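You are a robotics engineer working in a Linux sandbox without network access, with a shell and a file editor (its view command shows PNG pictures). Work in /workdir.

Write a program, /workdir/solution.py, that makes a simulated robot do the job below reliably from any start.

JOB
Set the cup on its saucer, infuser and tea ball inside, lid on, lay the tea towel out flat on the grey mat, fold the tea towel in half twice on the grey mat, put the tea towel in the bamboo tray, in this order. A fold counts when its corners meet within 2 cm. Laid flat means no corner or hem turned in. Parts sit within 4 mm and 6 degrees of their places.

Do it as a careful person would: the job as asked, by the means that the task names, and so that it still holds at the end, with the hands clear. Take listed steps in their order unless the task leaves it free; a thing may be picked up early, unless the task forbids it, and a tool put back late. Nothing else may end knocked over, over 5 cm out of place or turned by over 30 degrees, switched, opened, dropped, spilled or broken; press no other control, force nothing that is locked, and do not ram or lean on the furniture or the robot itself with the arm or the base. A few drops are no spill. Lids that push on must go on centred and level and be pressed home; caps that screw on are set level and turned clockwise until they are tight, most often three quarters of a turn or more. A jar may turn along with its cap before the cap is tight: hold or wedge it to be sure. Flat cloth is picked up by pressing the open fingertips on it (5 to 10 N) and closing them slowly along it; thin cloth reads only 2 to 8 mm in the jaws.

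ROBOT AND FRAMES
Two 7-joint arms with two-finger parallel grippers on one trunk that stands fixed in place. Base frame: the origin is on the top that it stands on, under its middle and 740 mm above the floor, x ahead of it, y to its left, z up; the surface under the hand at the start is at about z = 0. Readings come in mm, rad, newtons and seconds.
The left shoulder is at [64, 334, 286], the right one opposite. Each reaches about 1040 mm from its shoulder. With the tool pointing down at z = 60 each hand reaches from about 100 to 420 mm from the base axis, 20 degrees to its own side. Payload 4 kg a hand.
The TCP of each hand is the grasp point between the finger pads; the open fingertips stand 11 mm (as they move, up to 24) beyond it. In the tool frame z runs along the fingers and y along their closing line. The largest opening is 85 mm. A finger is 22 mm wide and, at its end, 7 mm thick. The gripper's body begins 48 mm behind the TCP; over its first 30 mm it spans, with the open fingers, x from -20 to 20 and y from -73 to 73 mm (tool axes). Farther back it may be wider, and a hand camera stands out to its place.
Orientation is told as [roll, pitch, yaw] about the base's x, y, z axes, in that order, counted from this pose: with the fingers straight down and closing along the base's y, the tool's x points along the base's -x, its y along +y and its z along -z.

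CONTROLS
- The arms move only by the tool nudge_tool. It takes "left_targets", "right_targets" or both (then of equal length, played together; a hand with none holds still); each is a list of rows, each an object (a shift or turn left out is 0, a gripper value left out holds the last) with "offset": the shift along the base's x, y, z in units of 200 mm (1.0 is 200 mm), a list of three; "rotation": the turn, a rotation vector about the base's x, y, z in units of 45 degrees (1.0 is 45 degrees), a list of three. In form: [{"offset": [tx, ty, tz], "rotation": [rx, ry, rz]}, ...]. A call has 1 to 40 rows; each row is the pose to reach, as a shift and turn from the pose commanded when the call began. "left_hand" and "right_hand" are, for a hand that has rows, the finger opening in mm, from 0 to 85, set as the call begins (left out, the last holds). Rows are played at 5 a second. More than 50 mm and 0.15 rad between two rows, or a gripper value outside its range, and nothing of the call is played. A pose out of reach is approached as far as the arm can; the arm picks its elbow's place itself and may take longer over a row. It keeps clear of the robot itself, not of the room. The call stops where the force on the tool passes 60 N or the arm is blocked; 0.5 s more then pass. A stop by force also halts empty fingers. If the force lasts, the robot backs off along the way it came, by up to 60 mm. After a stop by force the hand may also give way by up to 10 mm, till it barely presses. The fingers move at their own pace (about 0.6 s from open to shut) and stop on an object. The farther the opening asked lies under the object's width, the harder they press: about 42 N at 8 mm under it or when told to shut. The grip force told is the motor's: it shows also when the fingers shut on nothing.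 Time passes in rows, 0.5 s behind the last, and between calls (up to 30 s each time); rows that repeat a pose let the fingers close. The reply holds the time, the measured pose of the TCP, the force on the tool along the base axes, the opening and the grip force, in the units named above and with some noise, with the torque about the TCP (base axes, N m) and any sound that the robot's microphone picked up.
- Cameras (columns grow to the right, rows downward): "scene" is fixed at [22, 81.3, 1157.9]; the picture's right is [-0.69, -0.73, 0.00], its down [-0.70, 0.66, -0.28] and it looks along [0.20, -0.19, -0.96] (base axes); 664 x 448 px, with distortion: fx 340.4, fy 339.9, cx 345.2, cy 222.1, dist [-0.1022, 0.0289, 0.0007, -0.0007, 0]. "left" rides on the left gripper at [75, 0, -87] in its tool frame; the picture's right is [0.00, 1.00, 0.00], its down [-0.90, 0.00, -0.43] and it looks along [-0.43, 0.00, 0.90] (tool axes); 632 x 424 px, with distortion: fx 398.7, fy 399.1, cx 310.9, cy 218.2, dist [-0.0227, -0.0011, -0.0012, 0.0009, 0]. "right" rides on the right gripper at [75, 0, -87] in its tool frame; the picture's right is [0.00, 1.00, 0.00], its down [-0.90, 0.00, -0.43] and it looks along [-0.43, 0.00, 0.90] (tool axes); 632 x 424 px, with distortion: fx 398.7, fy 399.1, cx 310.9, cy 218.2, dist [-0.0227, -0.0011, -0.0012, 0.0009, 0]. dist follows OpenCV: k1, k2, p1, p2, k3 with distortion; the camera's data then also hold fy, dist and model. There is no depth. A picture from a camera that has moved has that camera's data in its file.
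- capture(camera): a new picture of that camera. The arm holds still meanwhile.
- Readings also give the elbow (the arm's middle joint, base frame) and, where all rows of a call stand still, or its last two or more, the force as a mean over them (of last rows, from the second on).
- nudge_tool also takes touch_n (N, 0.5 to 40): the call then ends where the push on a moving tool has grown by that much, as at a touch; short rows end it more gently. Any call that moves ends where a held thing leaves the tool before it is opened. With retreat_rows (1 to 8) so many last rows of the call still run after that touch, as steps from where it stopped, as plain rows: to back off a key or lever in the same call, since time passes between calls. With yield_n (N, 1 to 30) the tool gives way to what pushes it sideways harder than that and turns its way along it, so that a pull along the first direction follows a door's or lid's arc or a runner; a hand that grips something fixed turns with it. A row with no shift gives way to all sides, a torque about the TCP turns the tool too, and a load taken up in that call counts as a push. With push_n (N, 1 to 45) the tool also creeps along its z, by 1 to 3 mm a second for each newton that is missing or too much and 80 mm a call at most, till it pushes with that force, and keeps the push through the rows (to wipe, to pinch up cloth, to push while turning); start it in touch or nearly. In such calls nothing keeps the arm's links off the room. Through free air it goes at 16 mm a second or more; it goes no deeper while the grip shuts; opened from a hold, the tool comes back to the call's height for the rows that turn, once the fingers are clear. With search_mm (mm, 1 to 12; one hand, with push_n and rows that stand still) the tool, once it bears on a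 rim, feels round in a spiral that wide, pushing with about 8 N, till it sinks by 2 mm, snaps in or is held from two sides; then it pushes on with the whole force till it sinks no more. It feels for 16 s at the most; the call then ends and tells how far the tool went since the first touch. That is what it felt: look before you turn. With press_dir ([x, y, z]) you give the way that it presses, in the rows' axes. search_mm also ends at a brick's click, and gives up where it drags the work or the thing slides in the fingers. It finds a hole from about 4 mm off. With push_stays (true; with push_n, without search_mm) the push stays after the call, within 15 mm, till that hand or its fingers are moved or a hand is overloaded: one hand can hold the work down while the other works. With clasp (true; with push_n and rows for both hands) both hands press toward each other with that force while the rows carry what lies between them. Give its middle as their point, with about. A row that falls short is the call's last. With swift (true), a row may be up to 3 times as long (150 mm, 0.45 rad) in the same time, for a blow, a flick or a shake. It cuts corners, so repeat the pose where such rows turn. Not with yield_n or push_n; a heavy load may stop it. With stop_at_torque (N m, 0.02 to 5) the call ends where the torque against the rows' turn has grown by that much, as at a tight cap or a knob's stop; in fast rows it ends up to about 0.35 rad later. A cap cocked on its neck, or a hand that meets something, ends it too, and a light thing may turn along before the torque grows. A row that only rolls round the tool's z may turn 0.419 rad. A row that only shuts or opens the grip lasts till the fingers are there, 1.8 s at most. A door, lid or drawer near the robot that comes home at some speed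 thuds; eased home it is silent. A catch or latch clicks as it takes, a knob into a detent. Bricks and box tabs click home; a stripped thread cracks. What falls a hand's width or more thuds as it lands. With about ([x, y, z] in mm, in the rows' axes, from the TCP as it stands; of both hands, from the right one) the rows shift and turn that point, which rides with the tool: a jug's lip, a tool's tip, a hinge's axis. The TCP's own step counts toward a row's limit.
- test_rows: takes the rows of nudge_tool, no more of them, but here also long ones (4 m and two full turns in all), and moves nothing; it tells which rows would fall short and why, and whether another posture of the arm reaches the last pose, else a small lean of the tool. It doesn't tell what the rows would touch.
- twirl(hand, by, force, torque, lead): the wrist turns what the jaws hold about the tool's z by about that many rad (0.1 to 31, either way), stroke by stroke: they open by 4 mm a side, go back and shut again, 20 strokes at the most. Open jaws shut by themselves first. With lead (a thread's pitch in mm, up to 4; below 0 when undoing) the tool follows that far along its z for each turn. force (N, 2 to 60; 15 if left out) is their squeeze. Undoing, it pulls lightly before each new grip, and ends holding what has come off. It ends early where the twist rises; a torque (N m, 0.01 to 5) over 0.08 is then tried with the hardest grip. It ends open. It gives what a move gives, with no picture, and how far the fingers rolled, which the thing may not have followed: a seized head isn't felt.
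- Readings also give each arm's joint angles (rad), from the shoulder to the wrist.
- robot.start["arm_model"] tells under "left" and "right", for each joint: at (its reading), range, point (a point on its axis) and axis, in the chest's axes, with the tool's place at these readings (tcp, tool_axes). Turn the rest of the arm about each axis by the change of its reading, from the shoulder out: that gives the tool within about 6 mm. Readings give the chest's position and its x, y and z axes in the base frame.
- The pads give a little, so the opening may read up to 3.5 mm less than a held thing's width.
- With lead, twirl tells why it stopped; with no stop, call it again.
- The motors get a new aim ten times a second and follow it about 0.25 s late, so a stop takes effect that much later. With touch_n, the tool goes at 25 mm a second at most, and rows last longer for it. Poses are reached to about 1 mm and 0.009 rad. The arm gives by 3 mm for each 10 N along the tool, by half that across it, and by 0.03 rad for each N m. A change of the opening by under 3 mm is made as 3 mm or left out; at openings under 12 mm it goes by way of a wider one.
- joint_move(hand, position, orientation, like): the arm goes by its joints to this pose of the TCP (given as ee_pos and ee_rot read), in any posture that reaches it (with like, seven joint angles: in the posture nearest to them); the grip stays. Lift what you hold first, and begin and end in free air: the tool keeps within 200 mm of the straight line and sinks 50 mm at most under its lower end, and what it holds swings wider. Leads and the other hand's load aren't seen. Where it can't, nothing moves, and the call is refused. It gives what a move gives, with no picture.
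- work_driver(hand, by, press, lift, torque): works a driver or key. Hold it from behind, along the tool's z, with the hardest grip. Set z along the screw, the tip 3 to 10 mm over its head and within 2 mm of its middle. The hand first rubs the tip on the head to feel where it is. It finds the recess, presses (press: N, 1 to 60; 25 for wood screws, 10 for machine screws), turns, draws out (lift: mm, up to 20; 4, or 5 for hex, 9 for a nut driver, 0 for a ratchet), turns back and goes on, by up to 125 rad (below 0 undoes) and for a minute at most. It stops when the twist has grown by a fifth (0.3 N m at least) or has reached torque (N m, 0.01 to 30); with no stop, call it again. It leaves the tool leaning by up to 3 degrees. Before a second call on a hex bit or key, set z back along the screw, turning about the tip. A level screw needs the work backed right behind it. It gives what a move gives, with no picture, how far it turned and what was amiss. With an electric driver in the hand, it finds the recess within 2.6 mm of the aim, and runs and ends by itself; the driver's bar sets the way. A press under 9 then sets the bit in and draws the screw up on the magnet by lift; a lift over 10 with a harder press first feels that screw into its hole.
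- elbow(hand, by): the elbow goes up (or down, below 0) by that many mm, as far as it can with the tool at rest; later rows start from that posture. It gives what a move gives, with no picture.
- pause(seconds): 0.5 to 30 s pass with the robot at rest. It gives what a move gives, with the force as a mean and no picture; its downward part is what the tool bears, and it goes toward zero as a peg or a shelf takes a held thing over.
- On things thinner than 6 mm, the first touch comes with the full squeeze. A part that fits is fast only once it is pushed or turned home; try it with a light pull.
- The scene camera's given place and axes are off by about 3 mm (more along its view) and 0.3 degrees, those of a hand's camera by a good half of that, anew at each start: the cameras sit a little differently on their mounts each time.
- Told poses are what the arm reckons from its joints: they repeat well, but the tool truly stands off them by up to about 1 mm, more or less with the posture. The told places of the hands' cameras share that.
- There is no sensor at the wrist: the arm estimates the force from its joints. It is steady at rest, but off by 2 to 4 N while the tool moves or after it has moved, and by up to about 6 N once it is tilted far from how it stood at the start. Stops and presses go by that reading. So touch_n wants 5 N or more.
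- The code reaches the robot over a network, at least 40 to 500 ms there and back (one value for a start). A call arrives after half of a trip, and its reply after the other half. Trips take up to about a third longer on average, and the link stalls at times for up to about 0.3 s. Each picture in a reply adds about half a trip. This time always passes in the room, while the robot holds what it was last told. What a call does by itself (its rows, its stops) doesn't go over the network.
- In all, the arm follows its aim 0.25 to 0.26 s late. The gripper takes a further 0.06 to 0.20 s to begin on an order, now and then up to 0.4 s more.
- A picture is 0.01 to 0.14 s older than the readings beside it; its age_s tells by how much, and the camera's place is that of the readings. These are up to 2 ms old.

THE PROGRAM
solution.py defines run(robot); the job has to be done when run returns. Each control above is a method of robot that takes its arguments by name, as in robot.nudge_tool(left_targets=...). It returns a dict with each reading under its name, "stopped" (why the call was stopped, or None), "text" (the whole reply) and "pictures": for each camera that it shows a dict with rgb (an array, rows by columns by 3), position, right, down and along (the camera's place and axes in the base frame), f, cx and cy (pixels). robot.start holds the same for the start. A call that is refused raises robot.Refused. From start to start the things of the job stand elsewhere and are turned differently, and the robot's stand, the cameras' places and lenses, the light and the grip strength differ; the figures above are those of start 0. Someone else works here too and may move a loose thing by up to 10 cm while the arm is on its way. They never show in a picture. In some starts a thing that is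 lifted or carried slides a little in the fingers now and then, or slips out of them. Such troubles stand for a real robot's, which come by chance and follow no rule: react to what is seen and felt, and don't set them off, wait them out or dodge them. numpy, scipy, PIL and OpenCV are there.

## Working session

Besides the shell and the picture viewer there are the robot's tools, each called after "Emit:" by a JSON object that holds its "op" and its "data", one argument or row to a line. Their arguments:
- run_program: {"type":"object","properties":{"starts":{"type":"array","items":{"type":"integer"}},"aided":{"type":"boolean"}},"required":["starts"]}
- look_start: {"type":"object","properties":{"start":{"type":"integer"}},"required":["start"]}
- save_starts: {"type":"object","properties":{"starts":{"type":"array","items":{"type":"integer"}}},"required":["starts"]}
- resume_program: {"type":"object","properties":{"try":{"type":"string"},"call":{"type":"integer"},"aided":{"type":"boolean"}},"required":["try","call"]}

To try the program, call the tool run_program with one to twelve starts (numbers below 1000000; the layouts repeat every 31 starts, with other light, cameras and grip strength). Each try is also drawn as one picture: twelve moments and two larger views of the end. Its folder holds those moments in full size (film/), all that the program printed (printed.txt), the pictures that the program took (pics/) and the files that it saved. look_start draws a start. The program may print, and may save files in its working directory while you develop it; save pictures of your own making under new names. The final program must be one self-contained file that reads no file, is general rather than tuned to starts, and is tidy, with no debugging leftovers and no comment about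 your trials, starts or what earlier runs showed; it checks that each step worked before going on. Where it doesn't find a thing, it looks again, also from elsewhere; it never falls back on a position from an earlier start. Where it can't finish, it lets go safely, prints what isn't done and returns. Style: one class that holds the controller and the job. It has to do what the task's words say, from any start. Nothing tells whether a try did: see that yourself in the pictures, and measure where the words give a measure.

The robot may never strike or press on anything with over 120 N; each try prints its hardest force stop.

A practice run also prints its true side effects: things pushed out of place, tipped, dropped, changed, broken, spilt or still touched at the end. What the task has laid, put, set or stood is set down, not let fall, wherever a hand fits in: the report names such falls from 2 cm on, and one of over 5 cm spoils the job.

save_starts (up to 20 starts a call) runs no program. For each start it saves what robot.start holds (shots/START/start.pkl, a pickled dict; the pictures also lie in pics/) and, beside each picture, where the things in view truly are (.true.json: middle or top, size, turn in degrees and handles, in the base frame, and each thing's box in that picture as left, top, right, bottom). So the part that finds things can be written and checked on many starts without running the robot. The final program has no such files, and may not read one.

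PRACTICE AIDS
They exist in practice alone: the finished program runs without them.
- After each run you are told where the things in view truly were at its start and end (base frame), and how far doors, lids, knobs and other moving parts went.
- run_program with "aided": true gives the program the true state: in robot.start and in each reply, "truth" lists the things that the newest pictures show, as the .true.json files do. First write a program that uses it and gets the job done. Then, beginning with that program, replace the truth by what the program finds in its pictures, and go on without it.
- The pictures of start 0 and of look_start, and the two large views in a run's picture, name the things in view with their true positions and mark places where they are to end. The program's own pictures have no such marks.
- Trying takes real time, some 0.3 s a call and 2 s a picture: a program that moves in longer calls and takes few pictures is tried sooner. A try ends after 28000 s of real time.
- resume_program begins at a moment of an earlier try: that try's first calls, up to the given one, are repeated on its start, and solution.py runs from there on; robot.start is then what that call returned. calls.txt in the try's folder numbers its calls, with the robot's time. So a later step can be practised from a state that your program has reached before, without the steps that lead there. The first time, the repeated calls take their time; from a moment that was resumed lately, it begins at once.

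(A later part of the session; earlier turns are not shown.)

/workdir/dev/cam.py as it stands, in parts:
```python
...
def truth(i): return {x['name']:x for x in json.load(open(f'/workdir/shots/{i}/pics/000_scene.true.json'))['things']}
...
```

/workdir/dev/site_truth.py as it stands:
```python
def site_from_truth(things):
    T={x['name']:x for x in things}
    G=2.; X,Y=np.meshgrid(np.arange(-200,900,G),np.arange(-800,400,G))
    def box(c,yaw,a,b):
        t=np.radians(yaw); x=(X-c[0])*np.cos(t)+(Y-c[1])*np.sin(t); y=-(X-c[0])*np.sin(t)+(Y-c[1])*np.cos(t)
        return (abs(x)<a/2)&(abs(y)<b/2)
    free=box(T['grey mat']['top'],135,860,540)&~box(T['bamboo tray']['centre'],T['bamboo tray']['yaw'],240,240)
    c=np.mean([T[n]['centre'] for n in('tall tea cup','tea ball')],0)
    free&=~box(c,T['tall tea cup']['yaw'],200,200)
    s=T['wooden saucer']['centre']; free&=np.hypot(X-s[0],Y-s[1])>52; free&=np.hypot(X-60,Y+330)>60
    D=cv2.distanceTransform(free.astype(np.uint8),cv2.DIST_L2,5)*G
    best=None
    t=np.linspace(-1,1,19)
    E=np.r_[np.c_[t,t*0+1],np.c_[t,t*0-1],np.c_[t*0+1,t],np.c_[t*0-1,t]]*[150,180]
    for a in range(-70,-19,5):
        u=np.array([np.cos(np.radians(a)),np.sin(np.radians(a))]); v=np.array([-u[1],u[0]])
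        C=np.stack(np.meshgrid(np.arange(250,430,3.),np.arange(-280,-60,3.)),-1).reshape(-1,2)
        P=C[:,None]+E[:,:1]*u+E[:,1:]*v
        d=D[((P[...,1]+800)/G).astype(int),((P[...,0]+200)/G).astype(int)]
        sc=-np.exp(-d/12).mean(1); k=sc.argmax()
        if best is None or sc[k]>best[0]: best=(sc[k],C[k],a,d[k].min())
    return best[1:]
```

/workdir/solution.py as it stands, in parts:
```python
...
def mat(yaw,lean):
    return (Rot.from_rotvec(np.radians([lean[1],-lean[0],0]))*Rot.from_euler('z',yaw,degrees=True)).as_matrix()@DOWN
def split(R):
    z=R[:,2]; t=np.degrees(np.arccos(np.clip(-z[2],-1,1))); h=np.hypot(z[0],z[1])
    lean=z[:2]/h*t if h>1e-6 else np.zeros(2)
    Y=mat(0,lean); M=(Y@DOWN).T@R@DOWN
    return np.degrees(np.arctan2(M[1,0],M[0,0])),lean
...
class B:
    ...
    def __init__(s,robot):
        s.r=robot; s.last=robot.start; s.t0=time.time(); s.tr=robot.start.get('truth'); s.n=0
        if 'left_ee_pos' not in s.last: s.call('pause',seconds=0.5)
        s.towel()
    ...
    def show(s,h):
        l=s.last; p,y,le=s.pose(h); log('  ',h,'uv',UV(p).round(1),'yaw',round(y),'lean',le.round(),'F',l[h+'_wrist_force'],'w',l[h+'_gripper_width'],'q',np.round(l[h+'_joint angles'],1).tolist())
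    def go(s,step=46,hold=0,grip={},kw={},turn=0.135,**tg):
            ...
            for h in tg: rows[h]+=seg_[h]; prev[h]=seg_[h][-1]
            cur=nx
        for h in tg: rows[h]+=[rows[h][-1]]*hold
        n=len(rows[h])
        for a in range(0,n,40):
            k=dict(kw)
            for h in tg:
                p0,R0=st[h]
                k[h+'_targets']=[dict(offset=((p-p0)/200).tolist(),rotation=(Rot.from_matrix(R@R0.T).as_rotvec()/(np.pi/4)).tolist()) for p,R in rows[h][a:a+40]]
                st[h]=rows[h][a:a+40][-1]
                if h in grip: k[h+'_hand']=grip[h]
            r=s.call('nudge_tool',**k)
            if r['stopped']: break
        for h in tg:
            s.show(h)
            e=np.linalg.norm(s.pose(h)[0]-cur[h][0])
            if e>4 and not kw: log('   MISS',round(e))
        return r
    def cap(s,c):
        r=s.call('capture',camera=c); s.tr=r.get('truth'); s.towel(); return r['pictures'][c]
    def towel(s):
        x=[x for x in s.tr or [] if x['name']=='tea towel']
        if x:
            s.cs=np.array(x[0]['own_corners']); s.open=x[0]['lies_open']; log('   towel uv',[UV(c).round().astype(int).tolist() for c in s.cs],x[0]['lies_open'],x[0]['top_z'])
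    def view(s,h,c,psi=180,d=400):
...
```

```bash
cd /workdir/dev; cat > p_head.py <<'E'
"""Assemble a tea cup on its saucer, then spread, fold and put away a tea towel.

Lengths are in mm and angles in degrees, in the robot's base frame. A hand's pose
is the vector [x, y, z, yaw, pitch, roll] of its shut fingertips: pitch leans the
fingers toward the azimuth yaw (away from the hand camera) and roll leans them
along their closing line.
"""
import cv2
import numpy as np
from scipy.spatial.transform import Rotation

HANDS = ("left", "right")
UP = np.array([0.0, 0.0, 1.0])

# The robot.
TOOL_DOWN = np.diag([-1.0, 1.0, -1.0])
TIP = 24.0                      # shut fingertips beyond the TCP
WRIST = 334.0                   # wrist joint behind the fingertips
UPPER_ARM, FOREARM = 421.0, 314.0
CAMERA_PLACE = np.array([75.0, 0.0, -87.0 - TIP])
CAMERA_AXIS = np.array([-0.43, 0.0, 0.903])
OPEN = 85.0

# The towel: its sides, and where along a side the first white stripe runs.
LONG, SHORT = 360.0, 300.0
STRIPE = 0.08


class Trouble(Exception):
    """A step did not work out."""


class TeaService:
    """The controller and the job."""

    def __init__(self, robot):
        self.robot = robot
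        self.state = robot.start
        self.shoulder = {"left": np.array([60.0, 330.0, 286.0]), "right": np.array([60.0, -330.0, 286.0])}
E
cat > p_geom.py <<'E'

    # ------------------------------------------------------------------ geometry

    @staticmethod
    def azimuth(d):
        return np.degrees(np.arctan2(d[1], d[0]))

    @staticmethod
    def heading(angle):
        return np.array([np.cos(np.radians(angle)), np.sin(np.radians(angle)), 0.0])

    @staticmethod
    def unit(d):
        return d / max(np.linalg.norm(d), 1e-9)

    @staticmethod
    def cross(a, b):
        return a[..., 0] * b[..., 1] - a[..., 1] * b[..., 0]

    @staticmethod
    def gap(a, b):
        """Distance seen from above."""
        return np.hypot(a[..., 0] - b[..., 0], a[..., 1] - b[..., 1])

    @staticmethod
    def axes(pose):
        """The tool's axes, as columns."""
        turn = Rotation.from_euler("z", pose[3], degrees=True)
        lean = Rotation.from_rotvec([pose[5], -pose[4], 0.0], degrees=True)
        return (turn * lean).as_matrix() @ TOOL_DOWN

    @staticmethod
    def fingers(pose):
        """The direction in which the fingers point, for one pose or many."""
        yaw, pitch, roll = np.radians(pose[..., 3]), np.radians(pose[..., 4]), np.radians(pose[..., 5])
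        lean = np.hypot(pitch, roll)
        k = np.sinc(lean / np.pi)
        return np.stack([k * (pitch * np.cos(yaw) - roll * np.sin(yaw)),
                         k * (pitch * np.sin(yaw) + roll * np.cos(yaw)), -np.cos(lean)], -1)

    def bearing(self, hand, point):
        return self.azimuth(point[:3] - self.shoulder[hand])

    def twist(self, hand, pose):
        """Yaw counted from the arm's own direction; the wrist has its stops at 0 and 360."""
        return pose[3] - self.bearing(hand, pose)

    def make_pose(self, hand, point, yaw, pitch=0.0, roll=0.0):
        bearing = self.bearing(hand, point)
        return np.array([*point[:3], bearing + (yaw - bearing) % 360, pitch, roll])

    def in_reach(self, hand, pose):
        """Whether elbow and wrist stay inside their ranges, for one pose or many."""
        along = self.fingers(pose)
        wrist = pose[..., :3] - WRIST * along - self.shoulder[hand]
        span, out = np.linalg.norm(wrist, axis=-1), np.hypot(wrist[..., 0], wrist[..., 1])
        bend = np.arccos(np.clip((FOREARM ** 2 + span ** 2 - UPPER_ARM ** 2) / (2 * FOREARM * span), -1, 1))
        slope = np.arctan2(wrist[..., 2], out) - bend
        outward = (wrist[..., :2] * along[..., :2]).sum(-1) / out
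        straightness = outward * np.cos(slope) + along[..., 2] * np.sin(slope)
        return (span > 266) & (span < 710) & (straightness > np.cos(np.radians(108)))

    def eased(self, hand, pose):
        """The pose, turned and leaned as little as it takes to bring it into reach."""
        pose = pose.copy()
        pose[3] = self.bearing(hand, pose) + np.clip(self.twist(hand, pose), 22, 338)
        outward = self.heading(-self.twist(hand, pose))[:2]
        leans = np.arange(0, 80, 0.5)
        tries = np.tile(pose, (2 * len(leans), 1))
        tries[:, 4:] += np.stack([leans, -leans], 1).reshape(-1, 1) * outward
        return tries[np.argmax(self.in_reach(hand, tries))]

    @staticmethod
    def shifted(pose, shift):
        return pose + np.r_[shift, 0.0, 0.0, 0.0]

    # -------------------------------------------------------------------- motion

    def command(self, name, **arguments):
        reply = getattr(self.robot, name)(**arguments)
        if "left_ee_pos" in reply:
            self.state = reply
        return reply

    def pose(self, hand):
        turn = Rotation.from_euler("xyz", self.state[hand + "_ee_rot"])
        x, y, z, w = turn.as_quat()
        yaw = 2 * np.degrees(np.arctan2(z, w))
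        lean = (Rotation.from_euler("z", -yaw, degrees=True) * turn).as_rotvec(degrees=True)
        tip = np.array(self.state[hand + "_ee_pos"]) - TIP * turn.apply(UP)
        return self.make_pose(hand, tip, yaw, -lean[1], lean[0])

    def width(self, hand):
        return self.state[hand + "_gripper_width"]

    def rows_through(self, paths, step, rigid):
        """Poses, one for each row and hand, that lead through the given waypoints in step."""
        rows = {hand: [self.pose(hand)] for hand in paths}
        for leg in range(max(len(path) for path in paths.values())):
            ends = {hand: path[min(leg, len(path) - 1)] for hand, path in paths.items()}
            if not rigid:
                ends = {hand: self.eased(hand, end) for hand, end in ends.items()}
            count = 1
            while True:
                pieces, worst = {}, 0.0
                for hand, end in ends.items():
                    piece = list(np.linspace(rows[hand][-1], end, count + 1))
                    if not rigid:
                        piece[1:-1] = [self.eased(hand, pose) for pose in piece[1:-1]]
                    change = np.diff(piece, axis=0)
                    tcp = np.array(piece)[:, :3] - TIP * self.fingers(np.array(piece))
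                    turn = np.hypot(np.abs(change[:, 3]), np.linalg.norm(change[:, 4:], axis=1))
                    worst = max(worst, np.linalg.norm(np.diff(tcp, axis=0), axis=1).max() / step, turn.max() / 7.8)
                    pieces[hand] = piece[1:]
                if worst <= 1:
                    break
                if count > 150:
                    raise Trouble("no smooth way for the arm")
                count = max(count + 1, int(count * min(worst, 8)))
            for hand, piece in pieces.items():
                rows[hand] += piece
        return rows

    def move(self, paths, step=47.0, opening=None, hold=0, rigid=False, **options):
        """Lead each hand through its waypoints. Returns why the move was stopped, if it was.

        Unless rigid is set, a hand may lean a little to keep within reach.
        """
        paths = {hand: list(np.atleast_2d(path)) for hand, path in paths.items()}
        rows = {hand: poses + poses[-1:] * hold for hand, poses in self.rows_through(paths, step, rigid).items()}
        for first in range(0, max(len(poses) for poses in rows.values()) - 1, 40):
            arguments, goals = dict(options), {}
            for hand, poses in rows.items():
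                frames = [self.axes(pose) for pose in poses[first:first + 41]]
                tcps = [pose[:3] - TIP * frame[:, 2] for pose, frame in zip(poses[first:], frames)]
                arguments[hand + "_targets"] = [
                    {"offset": ((tcp - tcps[0]) / 200).tolist(),
                     "rotation": (Rotation.from_matrix(frame @ frames[0].T).as_rotvec(degrees=True) / 45).tolist()}
                    for tcp, frame in zip(tcps[1:], frames[1:])]
                goals[hand] = poses[first + len(frames) - 1]
                if opening is not None:
                    arguments[hand + "_hand"] = float(opening)
            stopped = self.command("nudge_tool", **arguments)["stopped"]
            if stopped:
                return stopped
            if "push_n" not in options and any(
                    np.linalg.norm(self.pose(hand)[:3] - goal[:3]) > 12 for hand, goal in goals.items()):
                return "fell short"
        return None

    def go(self, paths, **options):
        """A move that has to arrive."""
        stopped = self.move(paths, **options)
        if stopped:
            raise Trouble(stopped)

    def grip(self, hands, opening, **options):
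        self.move({hand: self.pose(hand) for hand in hands}, opening=opening, rigid=True, **options)

    def raised(self, hand, height):
        """The hand's present pose, but at least that high."""
        pose = self.pose(hand)
        pose[2] = max(pose[2], height)
        return pose

    # ------------------------------------------------------------------- cameras

    def capture(self, camera):
        return self.command("capture", camera=camera)["pictures"][camera]

    @staticmethod
    def project(picture, points):
        """Pixel places of points of the base frame."""
        ray = points - picture["position"]
        depth = np.maximum(ray @ picture["along"], 1e-3)
        x = np.clip(ray @ picture["right"] / depth, -1.5, 1.5)
        y = np.clip(ray @ picture["down"] / depth, -1.5, 1.5)
        k1, k2, p1, p2, k3 = picture.get("dist", np.zeros(5))
        r2 = x * x + y * y
        radial = 1 + r2 * (k1 + r2 * (k2 + r2 * k3))
        column = picture["f"] * (x * radial + 2 * p1 * x * y + p2 * (r2 + 2 * x * x)) + picture["cx"]
        row = picture.get("fy", picture["f"]) * (y * radial + p1 * (r2 + 2 * y * y) + 2 * p2 * x * y) + picture["cy"]
        return np.stack([column, row], -1)

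    @staticmethod
    def sample(image, places):
        places = places.astype(np.float32)
        return cv2.remap(image, places[..., 0], places[..., 1], cv2.INTER_LINEAR)

    def top_view(self, picture, centre, half, scale=1.0):
        """The level plane through centre, as seen from above, and which part of it the picture shows.

        Returns the image, the mask and the place of the image's first pixel; columns run along x
        and rows along y, scale mm each.
        """
        origin = np.asarray(centre, float) - [half, half, 0]
        count = int(2 * half / scale)
        x, y = np.meshgrid(*[np.arange(0, count + 4, 4) * scale] * 2)
        coarse = self.project(picture, origin + np.stack([x, y, 0 * x], -1)).astype(np.float32)
        pixels = self.sample(coarse, np.stack(np.meshgrid(*[np.arange(count) / 4] * 2), -1))
        seen = np.zeros(picture["rgb"].shape[:2], np.uint8)
        seen[2:-2, 2:-2] = 1
        for outline in picture.get("fingers", []):
            cv2.fillConvexPoly(seen, outline, 0)
        return self.sample(picture["rgb"], pixels), self.sample(seen, pixels) > 0, origin

    def hand_picture(self, hand):
        """A picture of the hand's camera, with the outlines of the fingers in it."""
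        picture = dict(self.capture(hand))
        pose, inner = self.pose(hand), self.width(hand) / 2 - 1
        tips = -13 * (self.width(hand) / OPEN) ** 3 + 2
        solid = np.array([[x, y, z] for x in (-13, 13)
                          for y, z in ((inner, tips), (inner + 11, tips), (inner, -65), (inner + 55, -65))])
        picture["fingers"] = [
            cv2.convexHull(self.project(picture, pose[:3] + (solid * [1, side, 1]) @ self.axes(pose).T).astype(np.int32))
            for side in (1, -1)]
        return picture

    def view_pose(self, hand, point, yaw, distance, pitch=-20.0):
        """A pose from which the point shows in the middle of the picture's unhidden part."""
        pose = self.make_pose(hand, point, yaw, pitch)
        sight = self.unit(CAMERA_AXIS + [0.17, 0.0, 0.08])
        for _ in range(8):
            pose[:3] = point - self.axes(pose) @ (CAMERA_PLACE + distance * sight)
            pose = self.eased(hand, pose)
        return pose
E
cat > p_clothvis.py <<'E'

    # ---------------------------------------------------------- seeing the towel

    def see_towel(self, picture, around, height=2.0):
        """Outline and corners of the towel in a picture, or None."""
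        image, seen, origin = self.top_view(picture, [around[0], around[1], height], 400)
        image = cv2.GaussianBlur(image.astype(np.float32), (0, 0), 0.8)
        hue = np.log((image[..., 2] + 10) / (image[..., 0] + 10)) * seen
        if (hue > 0.33).sum() < 400:
            return None
        blue = np.clip((hue - np.median(hue[hue > 0.33]) + 0.5) / 0.4, 0, 1) * seen
        mask = cv2.morphologyEx((blue > 0.35).astype(np.uint8), cv2.MORPH_OPEN, np.ones((3, 3)))
        mask = cv2.morphologyEx(mask, cv2.MORPH_CLOSE, cv2.getStructuringElement(cv2.MORPH_ELLIPSE, (15, 15)))
        ring = max(cv2.findContours(mask, cv2.RETR_EXTERNAL, cv2.CHAIN_APPROX_NONE)[0], key=cv2.contourArea)
        area = cv2.contourArea(ring, True)
        if abs(area) < 600:
            return None
        ring = ring[::int(np.sign(area)), 0].astype(float)
        ring = np.r_[ring, ring[:1]]
        walked = np.r_[0, np.cumsum(np.linalg.norm(np.diff(ring, axis=0), axis=1))]
        ring = np.stack([np.interp(np.arange(walked[-1]), walked, ring[:, k]) for k in (0, 1)], 1)
        clear = self.sample(cv2.erode(seen.astype(np.uint8), np.ones((9, 9))), ring[None])[0] > 0
        towel = {"outline": np.c_[ring + origin[:2], np.zeros(len(ring))], "area": abs(area), "whole": clear.all(),
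                 "blue": blue, "origin": origin}
        towel["centre"] = towel["outline"].mean(0)
        towel["tips"] = [self.describe_tip(towel, index) for index in self.tip_indices(towel["outline"]) if clear[index]]
        return towel

    def tip_indices(self, outline):
        """Where an anticlockwise outline, one point a mm, comes to a point."""
        ahead, behind = np.roll(outline, -20, 0) - outline, np.roll(outline, 20, 0) - outline
        angle = np.degrees(np.arctan2(self.cross(ahead, behind), (ahead * behind).sum(1))) % 360
        sharpest = np.min([np.roll(angle, k) for k in range(-10, 11)], 0)
        return np.flatnonzero((angle < 135) & (angle == sharpest))

    def describe_tip(self, towel, index):
        """A point of the outline, with a score for how well the stripes there fit a corner of the towel.

        "long_way" tells in which direction (+1 or -1) the outline follows the long hem from it.
        """
        outline = towel["outline"]
        sides = [self.unit(outline[(index + 20 * way) % len(outline)] - outline[index]) for way in (1, -1)]
        tip = {"index": index, "point": outline[index], "sides": sides, "score": 0.0, "long_way": 1}
        a, b = np.meshgrid(np.arange(2.0, 46), np.arange(2.0, 42))
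        stripes = np.maximum(np.clip(4.0 - np.abs(a + 0.5 - STRIPE * LONG), 0, 2),
                             np.clip(3.6 - np.abs(b + 0.5 - STRIPE * SHORT), 0, 2))
        for span in (22, 42):
            hems = []
            for way in (1, -1):
                points = outline[(index + way * np.arange(4, span)) % len(outline)]
                middle = points.mean(0)
                along = np.linalg.svd(points - middle, full_matrices=False)[2][0]
                hems.append((middle, along * np.sign(along @ (middle - outline[index])),
                             np.abs(self.cross(points - middle, along)).max()))
            (first, ahead, bow), (second, behind, other_bow) = hems
            if self.cross(ahead, behind) < 0.88 or max(bow, other_bow) > 2.5:
                continue
            point = first + ahead * self.cross(second - first, behind) / self.cross(ahead, behind)
            if self.gap(point, outline[index]) > 6:
                continue
            for long_way, long, short in ((1, ahead, behind), (-1, behind, ahead)):
                places = point - towel["origin"] + a[..., None] * long + b[..., None] * short
                white = 1 - self.sample(towel["blue"], places)
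                score = np.corrcoef(white.ravel(), stripes.ravel())[0, 1] if white.std() > 0.01 else 0.0
                if score > tip["score"]:
                    tip.update(point=point, sides=[ahead, behind], score=score, long_way=long_way)
        return tip
E
cat > p_cloth.py <<'E'

    # -------------------------------------------------------- handling the towel

    def site_point(self, across, along, height=0.0):
        """A point given from the middle of the towel's site; across leads from the left hand to the right."""
        return self.site + across * self.across + along * self.along + height * UP

    def rest_pose(self, hand):
        """Where a hand waits, out of the other's way and sight."""
        point = self.site_point(-240, 210, 300) if hand == "left" else self.site_point(330, -150, 300)
        return self.make_pose(hand, point, self.bearing(hand, point) + 180)

    def retire(self, hand):
        return [self.raised(hand, 150), self.rest_pose(hand)]

    def survey_towel(self, around, wide):
        """Look at the whole towel; wide is the direction in which it should spread most."""
        distance = 500.0
        for attempt in range(4):
            hand = "right" if self.gap(around, self.shoulder["left"]) > 680 or attempt == 3 else "left"
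            other = HANDS[hand == "left"]
            views = [self.view_pose(hand, around, self.azimuth(wide) + side, distance) for side in (90, -90)]
            view = min(views, key=lambda pose: abs(self.twist(hand, pose) - 180) + abs(pose[3] - self.pose(hand)[3]))
            self.move({hand: [self.raised(hand, 150), view], other: self.retire(other)}, opening=OPEN)
            towel = self.see_towel(self.hand_picture(hand), around)
            if towel and towel["whole"]:
                return towel
            towel = towel or self.see_towel(self.capture("scene"), around)
            if towel:
                outline = towel["outline"]
                wide = np.linalg.svd(outline - towel["centre"], full_matrices=False)[2][0]
                around = (outline.min(0) + outline.max(0)) / 2
            distance += 30
        if not towel:
            raise Trouble("the towel is not to be seen")
        return towel

    def pinch_pose(self, hand, point, closing, turn=0.0):
        """A pose with both fingertips on the table at the point, or None.

        closing is the direction of the closing line, turn the change of yaw that is to follow.
        """
        best = None
        for side in (90, -90):
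            for pitch in sorted(range(-36, 37, 3), key=abs):
                pose = self.make_pose(hand, point * [1, 1, 0], self.azimuth(closing) + side, pitch)
                pose[2] = 11 * np.sin(np.radians(abs(pitch)))
                twist = self.twist(hand, pose)
                if 25 < twist < 335 and self.in_reach(hand, pose):
                    cost = 3 * abs(pitch) + abs(twist + turn / 2 - 180) + 3 * max(0, abs(twist + turn - 180) - 130)
                    if best is None or cost < best[0]:
                        best = cost, pose
                    break
        return best and best[1]

    def pinch(self, poses, opening):
        """Press the open fingertips on the cloth and shut them. Returns whether all hands hold it."""
        paths = {hand: [self.shifted(pose, 90 * UP), self.shifted(pose, 8 * UP)] for hand, pose in poses.items()}
        for hand in HANDS:
            paths.setdefault(hand, [self.rest_pose(hand)])
        self.go(paths, opening=opening)
        for hand, pose in poses.items():
            self.move({hand: self.shifted(pose, -10 * UP)}, step=5, rigid=True, touch_n=6)
            self.grip([hand], 0, hold=1, push_n=8)
            if not self.holds_cloth(hand):
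                return False
        return True

    def holds_cloth(self, hand):
        return 0.7 < self.width(hand) < 25

    def let_go(self, hands, opening=40):
        self.grip(hands, opening)
        self.move({hand: self.shifted(self.pose(hand), 60 * UP) for hand in hands})

    def hem_from(self, towel, tip, way):
        """Follow the outline from a corner for as long as it can be that corner's hem.

        Returns the farthest pointed place on that stretch and how straight the way there is.
        """
        outline, full = towel["outline"], LONG if way == tip["long_way"] else SHORT
        found = None
        for other in towel["tips"]:
            steps = (other["index"] - tip["index"]) * way % len(outline)
            length = self.gap(other["point"], tip["point"])
            if not 190 < length < full + 12 or steps > 1.25 * full:
                continue
            stretch = outline[(tip["index"] + way * np.arange(steps)) % len(outline)]
            direction = (other["point"] - tip["point"]) / length
            bow = np.abs(self.cross(stretch - tip["point"], direction)).max()
            if bow < 45 and direction @ tip["sides"][way < 0] > 0.8:
                merit = length + 100 * (other["score"] > self.SURE)
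                if found is None or merit > found[0]:
                    found = merit, other, bow
        return found and found[1:]

    SURE = 0.6

    def corner_grip(self, tip, side):
        """Where, and along which line, to pinch a tip whose side of that number is the hem to be held."""
        hem, other = tip["sides"][side], tip["sides"][1 - side]
        inward = self.unit(other - (other @ hem) * hem)
        if tip["score"] > self.SURE:
            return tip["point"] + 15 * hem + 19 * inward, inward
        return tip["point"] + 22 * self.unit(hem + other), inward

    def pair_choices(self, towel):
        """Pairs of tips worth stretching between the hands, as (merit, hem length, grips)."""
        sure = [tip for tip in towel["tips"] if tip["score"] > self.SURE]
        pairs = []
        for tip in sure:
            for way in (1, -1):
                hem = self.hem_from(towel, tip, way)
                if hem:
                    other, bow = hem
                    full = LONG if way == tip["long_way"] else SHORT
                    merit = 4 + 2.5 * (other["score"] > self.SURE) + 3 * (full == SHORT)
                    merit -= bow / 30 + (full - self.gap(tip["point"], other["point"])) / 50
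                    pairs.append((merit, full, [self.corner_grip(tip, way < 0), self.corner_grip(other, way > 0)]))
            for other in sure:
                apart = other["point"] - tip["point"]
                if other["index"] > tip["index"] and np.linalg.norm(apart) > 170:
                    sides = [int(np.argmax([side @ toward for side in corner["sides"]]))
                             for corner, toward in ((tip, apart), (other, -apart))]
                    pairs.append((2 - np.linalg.norm(apart) / 300, LONG,
                                  [self.corner_grip(tip, sides[0]), self.corner_grip(other, sides[1])]))
        return pairs

    def stretch_direction(self, length):
        """From the left hand to the right, while a hem of that length is being laid down."""
        return self.across if length < (LONG + SHORT) / 2 else -self.along

    def best_pair(self, towel):
        """The best two-handed hold that both arms can take, as (hem length, poses), or None."""
        choices = []
        for merit, length, grips in self.pair_choices(towel):
            grips = sorted(grips, key=lambda grip: -grip[0][1] + 0.3 * grip[0][0])
            turn = self.azimuth(self.stretch_direction(length)) - self.azimuth(grips[1][0] - grips[0][0])
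            poses = {hand: self.pinch_pose(hand, *grip, turn) for hand, grip in zip(HANDS, grips)}
            if all(pose is not None for pose in poses.values()):
                choices.append((merit + 0.002 * (grips[0][0] + grips[1][0]) @ self.along, length, poses))
        return max(choices, key=lambda choice: choice[0])[1:] if choices else None

    def pair_path(self, stations):
        """Waypoints for both hands from (middle, direction from left to right, width) stations.

        Each hand turns along with the line between the two.
        """
        poses = {hand: self.pose(hand) for hand in HANDS}
        start = self.azimuth(poses["right"] - poses["left"])
        paths = {hand: [] for hand in HANDS}
        for middle, direction, width in stations:
            turn = (self.azimuth(direction) - start + 180) % 360 - 180
            for hand, side in zip(HANDS, (-0.5, 0.5)):
                paths[hand].append(np.r_[middle + side * width * direction, poses[hand][3] + turn, 0.0, 0.0])
        return paths

    def pair_station(self):
        left, right = self.pose("left")[:3], self.pose("right")[:3]
        return (left + right) / 2, self.unit((right - left) * [1, 1, 0]), self.gap(left, right)

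    def carry_pair(self, middle, direction):
        """Lift what both hands hold and bring it to hang there."""
        start, first, width = self.pair_station()
        turn = (self.azimuth(direction) - self.azimuth(first) + 180) % 360 - 180
        start[2] = max(start[2], 220)
        shares = np.linspace(0, 1, 2 + int(abs(turn) / 30))
        self.go(self.pair_path([(start + (middle - start) * share, self.heading(self.azimuth(first) + turn * share),
                                 width - 6) for share in shares]))

    def pull_taut(self):
        """Move the hands apart until the cloth between them pulls; returns their distance."""
        middle, direction, _ = self.pair_station()
        self.move(self.pair_path([(middle, direction, np.hypot(LONG, SHORT))]), step=3.5, touch_n=5)
        return self.pair_station()[2]

    def lay_out(self, length):
        """Stretch the hem that both hands hold and draw the towel down onto its site."""
        def hanging_place(hem):
            if hem < (LONG + SHORT) / 2:
                return self.site_point(0, 200, LONG + 15)
            return self.site_point(-100, 15, LONG + 15)

        self.carry_pair(hanging_place(length), self.stretch_direction(length))
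        width = self.pull_taut()
        if not all(self.holds_cloth(hand) for hand in HANDS):
            raise Trouble("the towel slipped")
        length = SHORT if width < SHORT - 5 else LONG
        direction = self.stretch_direction(length)
        if direction @ self.pair_station()[1] < 0.9:
            self.carry_pair(hanging_place(length), direction)
        if length == SHORT:
            places = [self.site_point(0, 200, LONG), self.site_point(0, -120, 25), self.site_point(0, -165, 5)]
        else:
            places = [self.site_point(-130, 15, SHORT + 10), self.site_point(130, 15, 25), self.site_point(145, 15, 5)]
        self.go(self.pair_path([(place, direction, width - 8) for place in places]))
        self.let_go(HANDS)

    def drag_out(self, towel):
        """Lift the towel by one tip, shake it loose and draw it out lengthwise over the mat."""
        choices = []
        for tip in towel["tips"]:
            inward = self.unit(tip["sides"][0] + tip["sides"][1])
            merit = 2 * (tip["score"] > self.SURE) + self.gap(tip["point"], towel["centre"]) / 100
            for hand in HANDS:
                pose = self.pinch_pose(hand, tip["point"] + 24 * inward, inward)
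                if pose is not None:
                    choices.append((merit + 0.3 * (hand == "right") + self.random.uniform(0, 0.5), hand, pose))
        if not choices:
            raise Trouble("no part of the towel is in reach")
        _, hand, pose = max(choices, key=lambda choice: choice[0])
        if not self.pinch({hand: pose}, 50):
            self.let_go([hand])
            return pose[:3]

        def at(across, along, height):
            return np.r_[self.site_point(across, along, height), pose[3], 0.0, 0.0]

        start, end = ((-70, 60), (260, -170)) if hand == "right" else ((150, -160), (-110, 170))
        self.go({hand: [self.raised(hand, 280), at(30, 0, 490)]})
        self.move({hand: [at(30, 0, 370), at(30, 0, 490)] * 3}, step=145, swift=True)
        self.go({hand: [at(*start, 470), at(*np.add(start, np.subtract(end, start) * 0.9), 30), at(*end, 8)]})
        self.let_go([hand], 50)
        return self.site_point(*np.add(end, np.subtract(start, end) * 0.48))

    def flat_corners(self, towel):
        """The four corners if the towel lies flat and open, else None."""
        corners = [tip for tip in towel["tips"] if tip["score"] > 0.5]
        if len(corners) != 4 or towel["area"] < 0.965 * LONG * SHORT:
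            return None
        return np.array([tip["point"] for tip in corners])

    def spread_towel(self):
        self.random = np.random.default_rng(0)
        towel = self.see_towel(self.robot.start["pictures"]["right"], self.pose("right"))
        around, wide = towel["centre"], np.linalg.svd(towel["outline"] - towel["centre"], full_matrices=False)[2][0]
        for _ in range(self.ROUNDS):
            towel = self.survey_towel(around, wide)
            if self.flat_corners(towel) is not None:
                return towel
            around, wide = self.site, self.along
            try:
                pair = self.best_pair(towel)
                if pair is None:
                    around = self.drag_out(towel)
                    wide = self.across - 0.9 * self.along
                elif self.pinch(pair[1], 38):
                    self.lay_out(pair[0])
                else:
                    self.let_go(HANDS)
            except Trouble as trouble:
                print("trouble", trouble)
                self.let_go(HANDS)
        return self.survey_towel(around, wide)
E
cat > harness.py <<'E'


import time, os, pickle, traceback
np.set_printoptions(suppress=True, precision=1, linewidth=200)
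_LOG = open('log.txt', 'w')
def log(*a): print(*a, file=_LOG, flush=True)
_Q = np.sqrt(.5)
def UV(p): return np.array([_Q*(p[0]-p[1]), _Q*(p[0]+p[1]), p[2]])
def WW(u, v, z=0): return np.array([_Q*(u+v), _Q*(v-u), z])
class Dev(TeaService):
    def __init__(s, robot):
        s.n = 0; s.tr = robot.start.get('truth'); s.k = 0; s.things = {}; s.T0=time.time()
        s.note_truth(robot.start)
        super().__init__(robot)
        if 'left_ee_pos' not in s.state: s.command('pause', seconds=.5)
    def note_truth(s, r):
        for x in r.get('truth') or []: s.things[x['name']] = x
    def command(s, name, **k):
        t = time.time(); r = super().command(name, **k); s.n += 1; s.note_truth(r)
        if name == 'capture':
            x = s.things.get('tea towel')
            log(f'#{s.n} cap', k['camera'], *([[UV(c).round().astype(int).tolist() for c in x['own_corners']], x['lies_open'], x['top_z']] if x and r.get('truth') else []))
        else:
            ex = [l[:70] for l in r['text'].split('\n') if not l.startswith(('left', 'right', 'chest', 'time'))]
            hs = [h for h in HANDS if h+'_targets' in k]
            log(f"#{s.n} t={r.get('time_s')}", name if name!='nudge_tool' else '', *[f"{h[0].upper()}{UV(s.pose(h))} tw{s.twist(h,s.pose(h)):.0f} {s.pose(h)[4:].round()} w{s.width(h)} F{np.array(r[h+'_wrist_force'])}" for h in hs], *ex)
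        return r
    def move(s, *a, **k):
        r = super().move(*a, **k)
        if r == 'fell short': log('   FELL SHORT', {h: UV(np.atleast_2d(p)[-1]) for h, p in a[0].items()}, {h: s.state[h+'_joint angles'] for h in a[0]})
        return r
    def see_towel(s, picture, around, *a, **k):
        t = super().see_towel(picture, around, *a, **k); s.k += 1
        if t:
            im, seen, org = s.top_view(picture, [t['centre'][0], t['centre'][1], 2], 270)
            im = im[:, :, ::-1].copy(); im[~seen] //= 2
            px = lambda p: tuple((p-org)[:2].round().astype(int).tolist())
            x = s.things.get('tea towel'); cs = np.array(x['own_corners']) if x else np.zeros((0, 3))
            for c in cs: cv2.circle(im, px(c), 6, (0, 0, 255), 1)
            im = im[::-1].copy()
            for tip in t['tips']:
                q = px(tip['point']); q = (q[0], im.shape[0]-1-q[1]); cv2.circle(im, q, 2, (0, 255, 0), -1)
                if tip['score'] > .35: cv2.putText(im, f"{tip['score']:.2f}", q, 0, .6, (0, 255, 255), 2)
            cv2.imwrite(f'v{s.k:02d}_{s.n}.png', im)
            pickle.dump(dict(picture=picture, around=around, cs=cs, open=x and x['lies_open']), open(f'v{s.k:02d}_{s.n}.pkl', 'wb'))
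            log('   seen', s.k, 'whole', t['whole'], 'area %.3f' % (t['area']/LONG/SHORT), [(UV(p['point'])[:2].round().astype(int).tolist(), round(float(p['score']), 2)) for p in t['tips'] if p['score'] > .35])
        return t
    def truth_site(s):
        T = [x for x in pickle.load(open('/workdir/dev/truths.pkl', 'rb'))[int(os.getcwd().split('start')[-1]) % 31]]
        c, a, d = site_from_truth(T)
        s.site = np.r_[c, 0.]; s.across = s.heading(a); s.along = s.heading(a+90); log('site', UV(s.site), a, d)
def traced(*names):
    for n in names:
        def wrap(f, n=n):
            def g(s, *a, **k):
                log('>>', n, *[x for x in a if isinstance(x, (str, int, float))]); r = f(s, *a, **k)
                if isinstance(r, (bool, float, np.floating, np.bool_)): log('<<', n, r)
                return r
            return g
        if hasattr(Dev, n): setattr(Dev, n, wrap(getattr(Dev, n)))
def run(robot):
    s = Dev(robot)
    try: experiment(s)
    except Exception: log(traceback.format_exc()); print('EXC', traceback.format_exc()[-300:])
    log('real', round(time.time()-s.T0))
E
python3 - <<'E'
from cam import *
pickle.dump([list(truth(i).values()) for i in range(31)],open('truths.pkl','wb'))
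s=open('site_truth.py').read().replace('np.hypot(X-60,Y+330)>60','np.hypot(X-60,Y+330)>105').replace("135,860,540","135,860,556").replace('(-70,-19,5)','(-45,-29,5)').replace('3.)','4.)')
open('site_truth.py','w').write(s)
exec(s)
for i in range(31):
    T=truth(i); c,a,d=site_from_truth(T.values())
    print(i,round(Q*(c[0]-c[1])),round(Q*(c[0]+c[1])),a,round(d),end=' | ')
E
cat > x1.py <<'E'
traced('drag_out','lay_out','pinch','pull_taut')
def experiment(s):
    s.truth_site(); s.ROUNDS=4
    s.spread_towel()
E
cat > mk.sh <<'E'
cd /workdir/dev; cat p_head.py p_geom.py p_clothvis.py p_cloth.py $(ls p_more*.py 2>/dev/null) harness.py site_truth.py $1 > ../solution.py; python3 -m py_compile ../solution.py; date
E
cat > fake.py <<'E'
# kinematic stand-in for catching plain coding errors
import numpy as np, pickle, sys, os, importlib.util
from scipy.spatial.transform import Rotation as R
class Fake:
    class Refused(Exception): pass
    def __init__(s,i):
        s.start=pickle.load(open(f'/workdir/shots/{i}/start.pkl','rb')); s.s=dict(s.start); s.t=0
    def nudge_tool(s,**k):
        s.s=dict(s.s); n=0
        for h in('left','right'):
            rows=k.get(h+'_targets')
            if not rows: continue
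            assert len(rows)<=40; n=len(rows); lim=3 if k.get('swift') else 1
            p=np.zeros(3); r=R.identity()
            for row in rows:
                q=np.array(row['offset'])*200; t=R.from_rotvec(np.array(row['rotation'])*np.pi/4)
                assert np.linalg.norm(q-p)<=50*lim,np.linalg.norm(q-p); assert (t*r.inv()).magnitude()<=.15*lim,(t*r.inv()).magnitude()
                p,r=q,t
            s.s[h+'_ee_pos']=list(s.s[h+'_ee_pos']+p); s.s[h+'_ee_rot']=list((r*R.from_euler('xyz',s.s[h+'_ee_rot'])).as_euler('xyz'))
            if h+'_hand' in k: s.s[h+'_gripper_width']=max(2.4,k[h+'_hand'])
        s.t+=n*.2+.8; s.s['time_s']=round(s.t,1); return s.s
    def pause(s,**k): return s.s
    def capture(s,camera):
        return dict(text='',pictures={camera:s.start['pictures']['right' if camera!='scene' else camera]})
if __name__=='__main__':
    os.makedirs('/tmp/f_start0',exist_ok=True); os.chdir('/tmp/f_start0')
    sp=importlib.util.spec_from_file_location('sol','/workdir/solution.py'); m=importlib.util.module_from_spec(sp); sp.loader.exec_module(m)
    m.run(Fake(int(sys.argv[1])))
E
bash mk.sh x1.py; python3 fake.py 30; cut -c1-170 /tmp/f_start0/log.txt | head -30
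```

```text
0 412 117 -45 22 | 1 389 117 -45 11 | 2 372 123 -40 14 | 3 389 117 -45 22 | 4 375 120 -40 16 | 5 395 117 -45 14 | 6 366 117 -45 21 | 7 366 117 -45 18 | 8 383 117 -45 20 | 9 352 120 -40 14 | 10 372 117 -45 22 | 11 389 117 -45 22 | 12 378 117 -45 14 | 13 378 117 -45 22 | 14 378 117 -45 16 | 15 395 117 -45 22 | 16 372 117 -45 22 | 17 361 117 -45 19 | 18 383 117 -45 22 | 19 378 117 -45 13 | 20 375 120 -45 20 | 21 406 117 -45 22 | 22 378 117 -45 22 | 23 389 117 -45 22 | 24 327 146 -40 14 | 25 366 117 -45 21 | 26 389 117 -45 22 | 27 358 120 -40 14 | 28 380 115 -45 13 | 29 369 120 -40 13 | 30 344 117 -40 7 | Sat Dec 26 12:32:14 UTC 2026
site [411.5 117.4   0. ] -45 22.399998
   seen 1 whole True area 0.263 [([666, 51], 0.85), ([796, -132], 0.76)]
#1 t=4.8  L[171.5 327.4 300. ] tw180 [-0.  0.] w85.0 F[0. 0. 0.] R[735.8  -2.9 369.1] tw56 [-14. -10.] w85.0 F[0. 0. 0.]
#2 cap right
   seen 2 whole True area 0.264 [([666, 51], 0.86), ([795, -132], 0.76)]
>> pinch 38
#3 t=12.0  L[670.3  27.7  14.5] tw169 [-36.   0.] w38.0 F[0. 0. 0.] R[923.8 -29.    8. ] tw298 [0. 0.] w38.0 F[0. 0. 0.]
#4 t=13.6  L[670.3  27.7  -3.5] tw169 [-36.   0.] w38.0 F[0. 0. 0.]
#5 t=14.8  L[670.3  27.7  -3.5] tw169 [-36.   0.] w2.4 F[0. 0. 0.]
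#6 t=16.4  R[923.8 -29.  -10. ] tw298 [-0.  0.] w38.0 F[0. 0. 0.]
#7 t=17.6  R[923.8 -29.  -10. ] tw298 [-0.  0.] w2.4 F[0. 0. 0.]
<< pinch True
>> lay_out 360.0
#8 t=22.4  L[311.5 259.3 375. ] tw77 [0. 0.] w2.4 F[0. 0. 0.] R[311.5   5.5 375. ] tw155 [-0.  0.] w2.4 F[0. 0. 0.]
>> pull_taut
#9 t=29.4  L[311.5 366.7 375. ] tw65 [-0.  0.] w2.4 F[0. 0. 0.] R[ 311.5 -101.9  375. ] tw166 [-0.  0.] w2.4 F[0. 0. 0.]
<< pull_taut 468.6149805543994
#10 t=32.6  L[556.5 362.7   5. ] tw69 [ 3. -7.] w2.4 F[0. 0. 0.] R[556.5 -97.9   5. ] tw216 [-0.  0.] w2.4 F[0. 0. 0.]
#11 t=33.6  L[556.5 362.7   5. ] tw69 [ 3. -7.] w40.0 F[0. 0. 0.] R[556.5 -97.9   5. ] tw216 [-0.  0.] w40.0 F[0. 0. 0.]
#12 t=34.8  L[556.5 362.7  65. ] tw69 [ 3. -8.] w40.0 F[0. 0. 0.] R[556.5 -97.9  65. ] tw216 [-0.  0.] w40.0 F[0. 0. 0.]
#13 t=38.8  L[333.8 117.4 368. ] tw197 [-20.  -0.] w85.0 F[0. 0. 0.] R[741.5 -32.6 300. ] tw180 [-0.  0.] w85.0 F[0. 0. 0.]
#14 cap left
   seen 3 whole True area 0.154 [([666, 51], 0.84)]
>> drag_out
>> pinch 50
#15 t=41.2  L[171.5 327.4 300. ] tw180 [-0.  0.] w50.0 F[0. 0. 0.] R[673.6  28.7   8. ] tw170 [-0.  0.] w50.0 F[0. 0. 0.]
#16 t=42.8  R[673.6  28.7 -10. ] tw170 [-0.  0.] w50.0 F[0. 0. 0.]
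#17 t=44.0  R[673.6  28.7 -10. ] tw170 [-0.  0.] w2.4 F[0. 0. 0.]
<< pinch True
#18 t=47.6  R[441.5 117.4 490. ] tw137 [-3. -3.] w2.4 F[0. 0. 0.]
```

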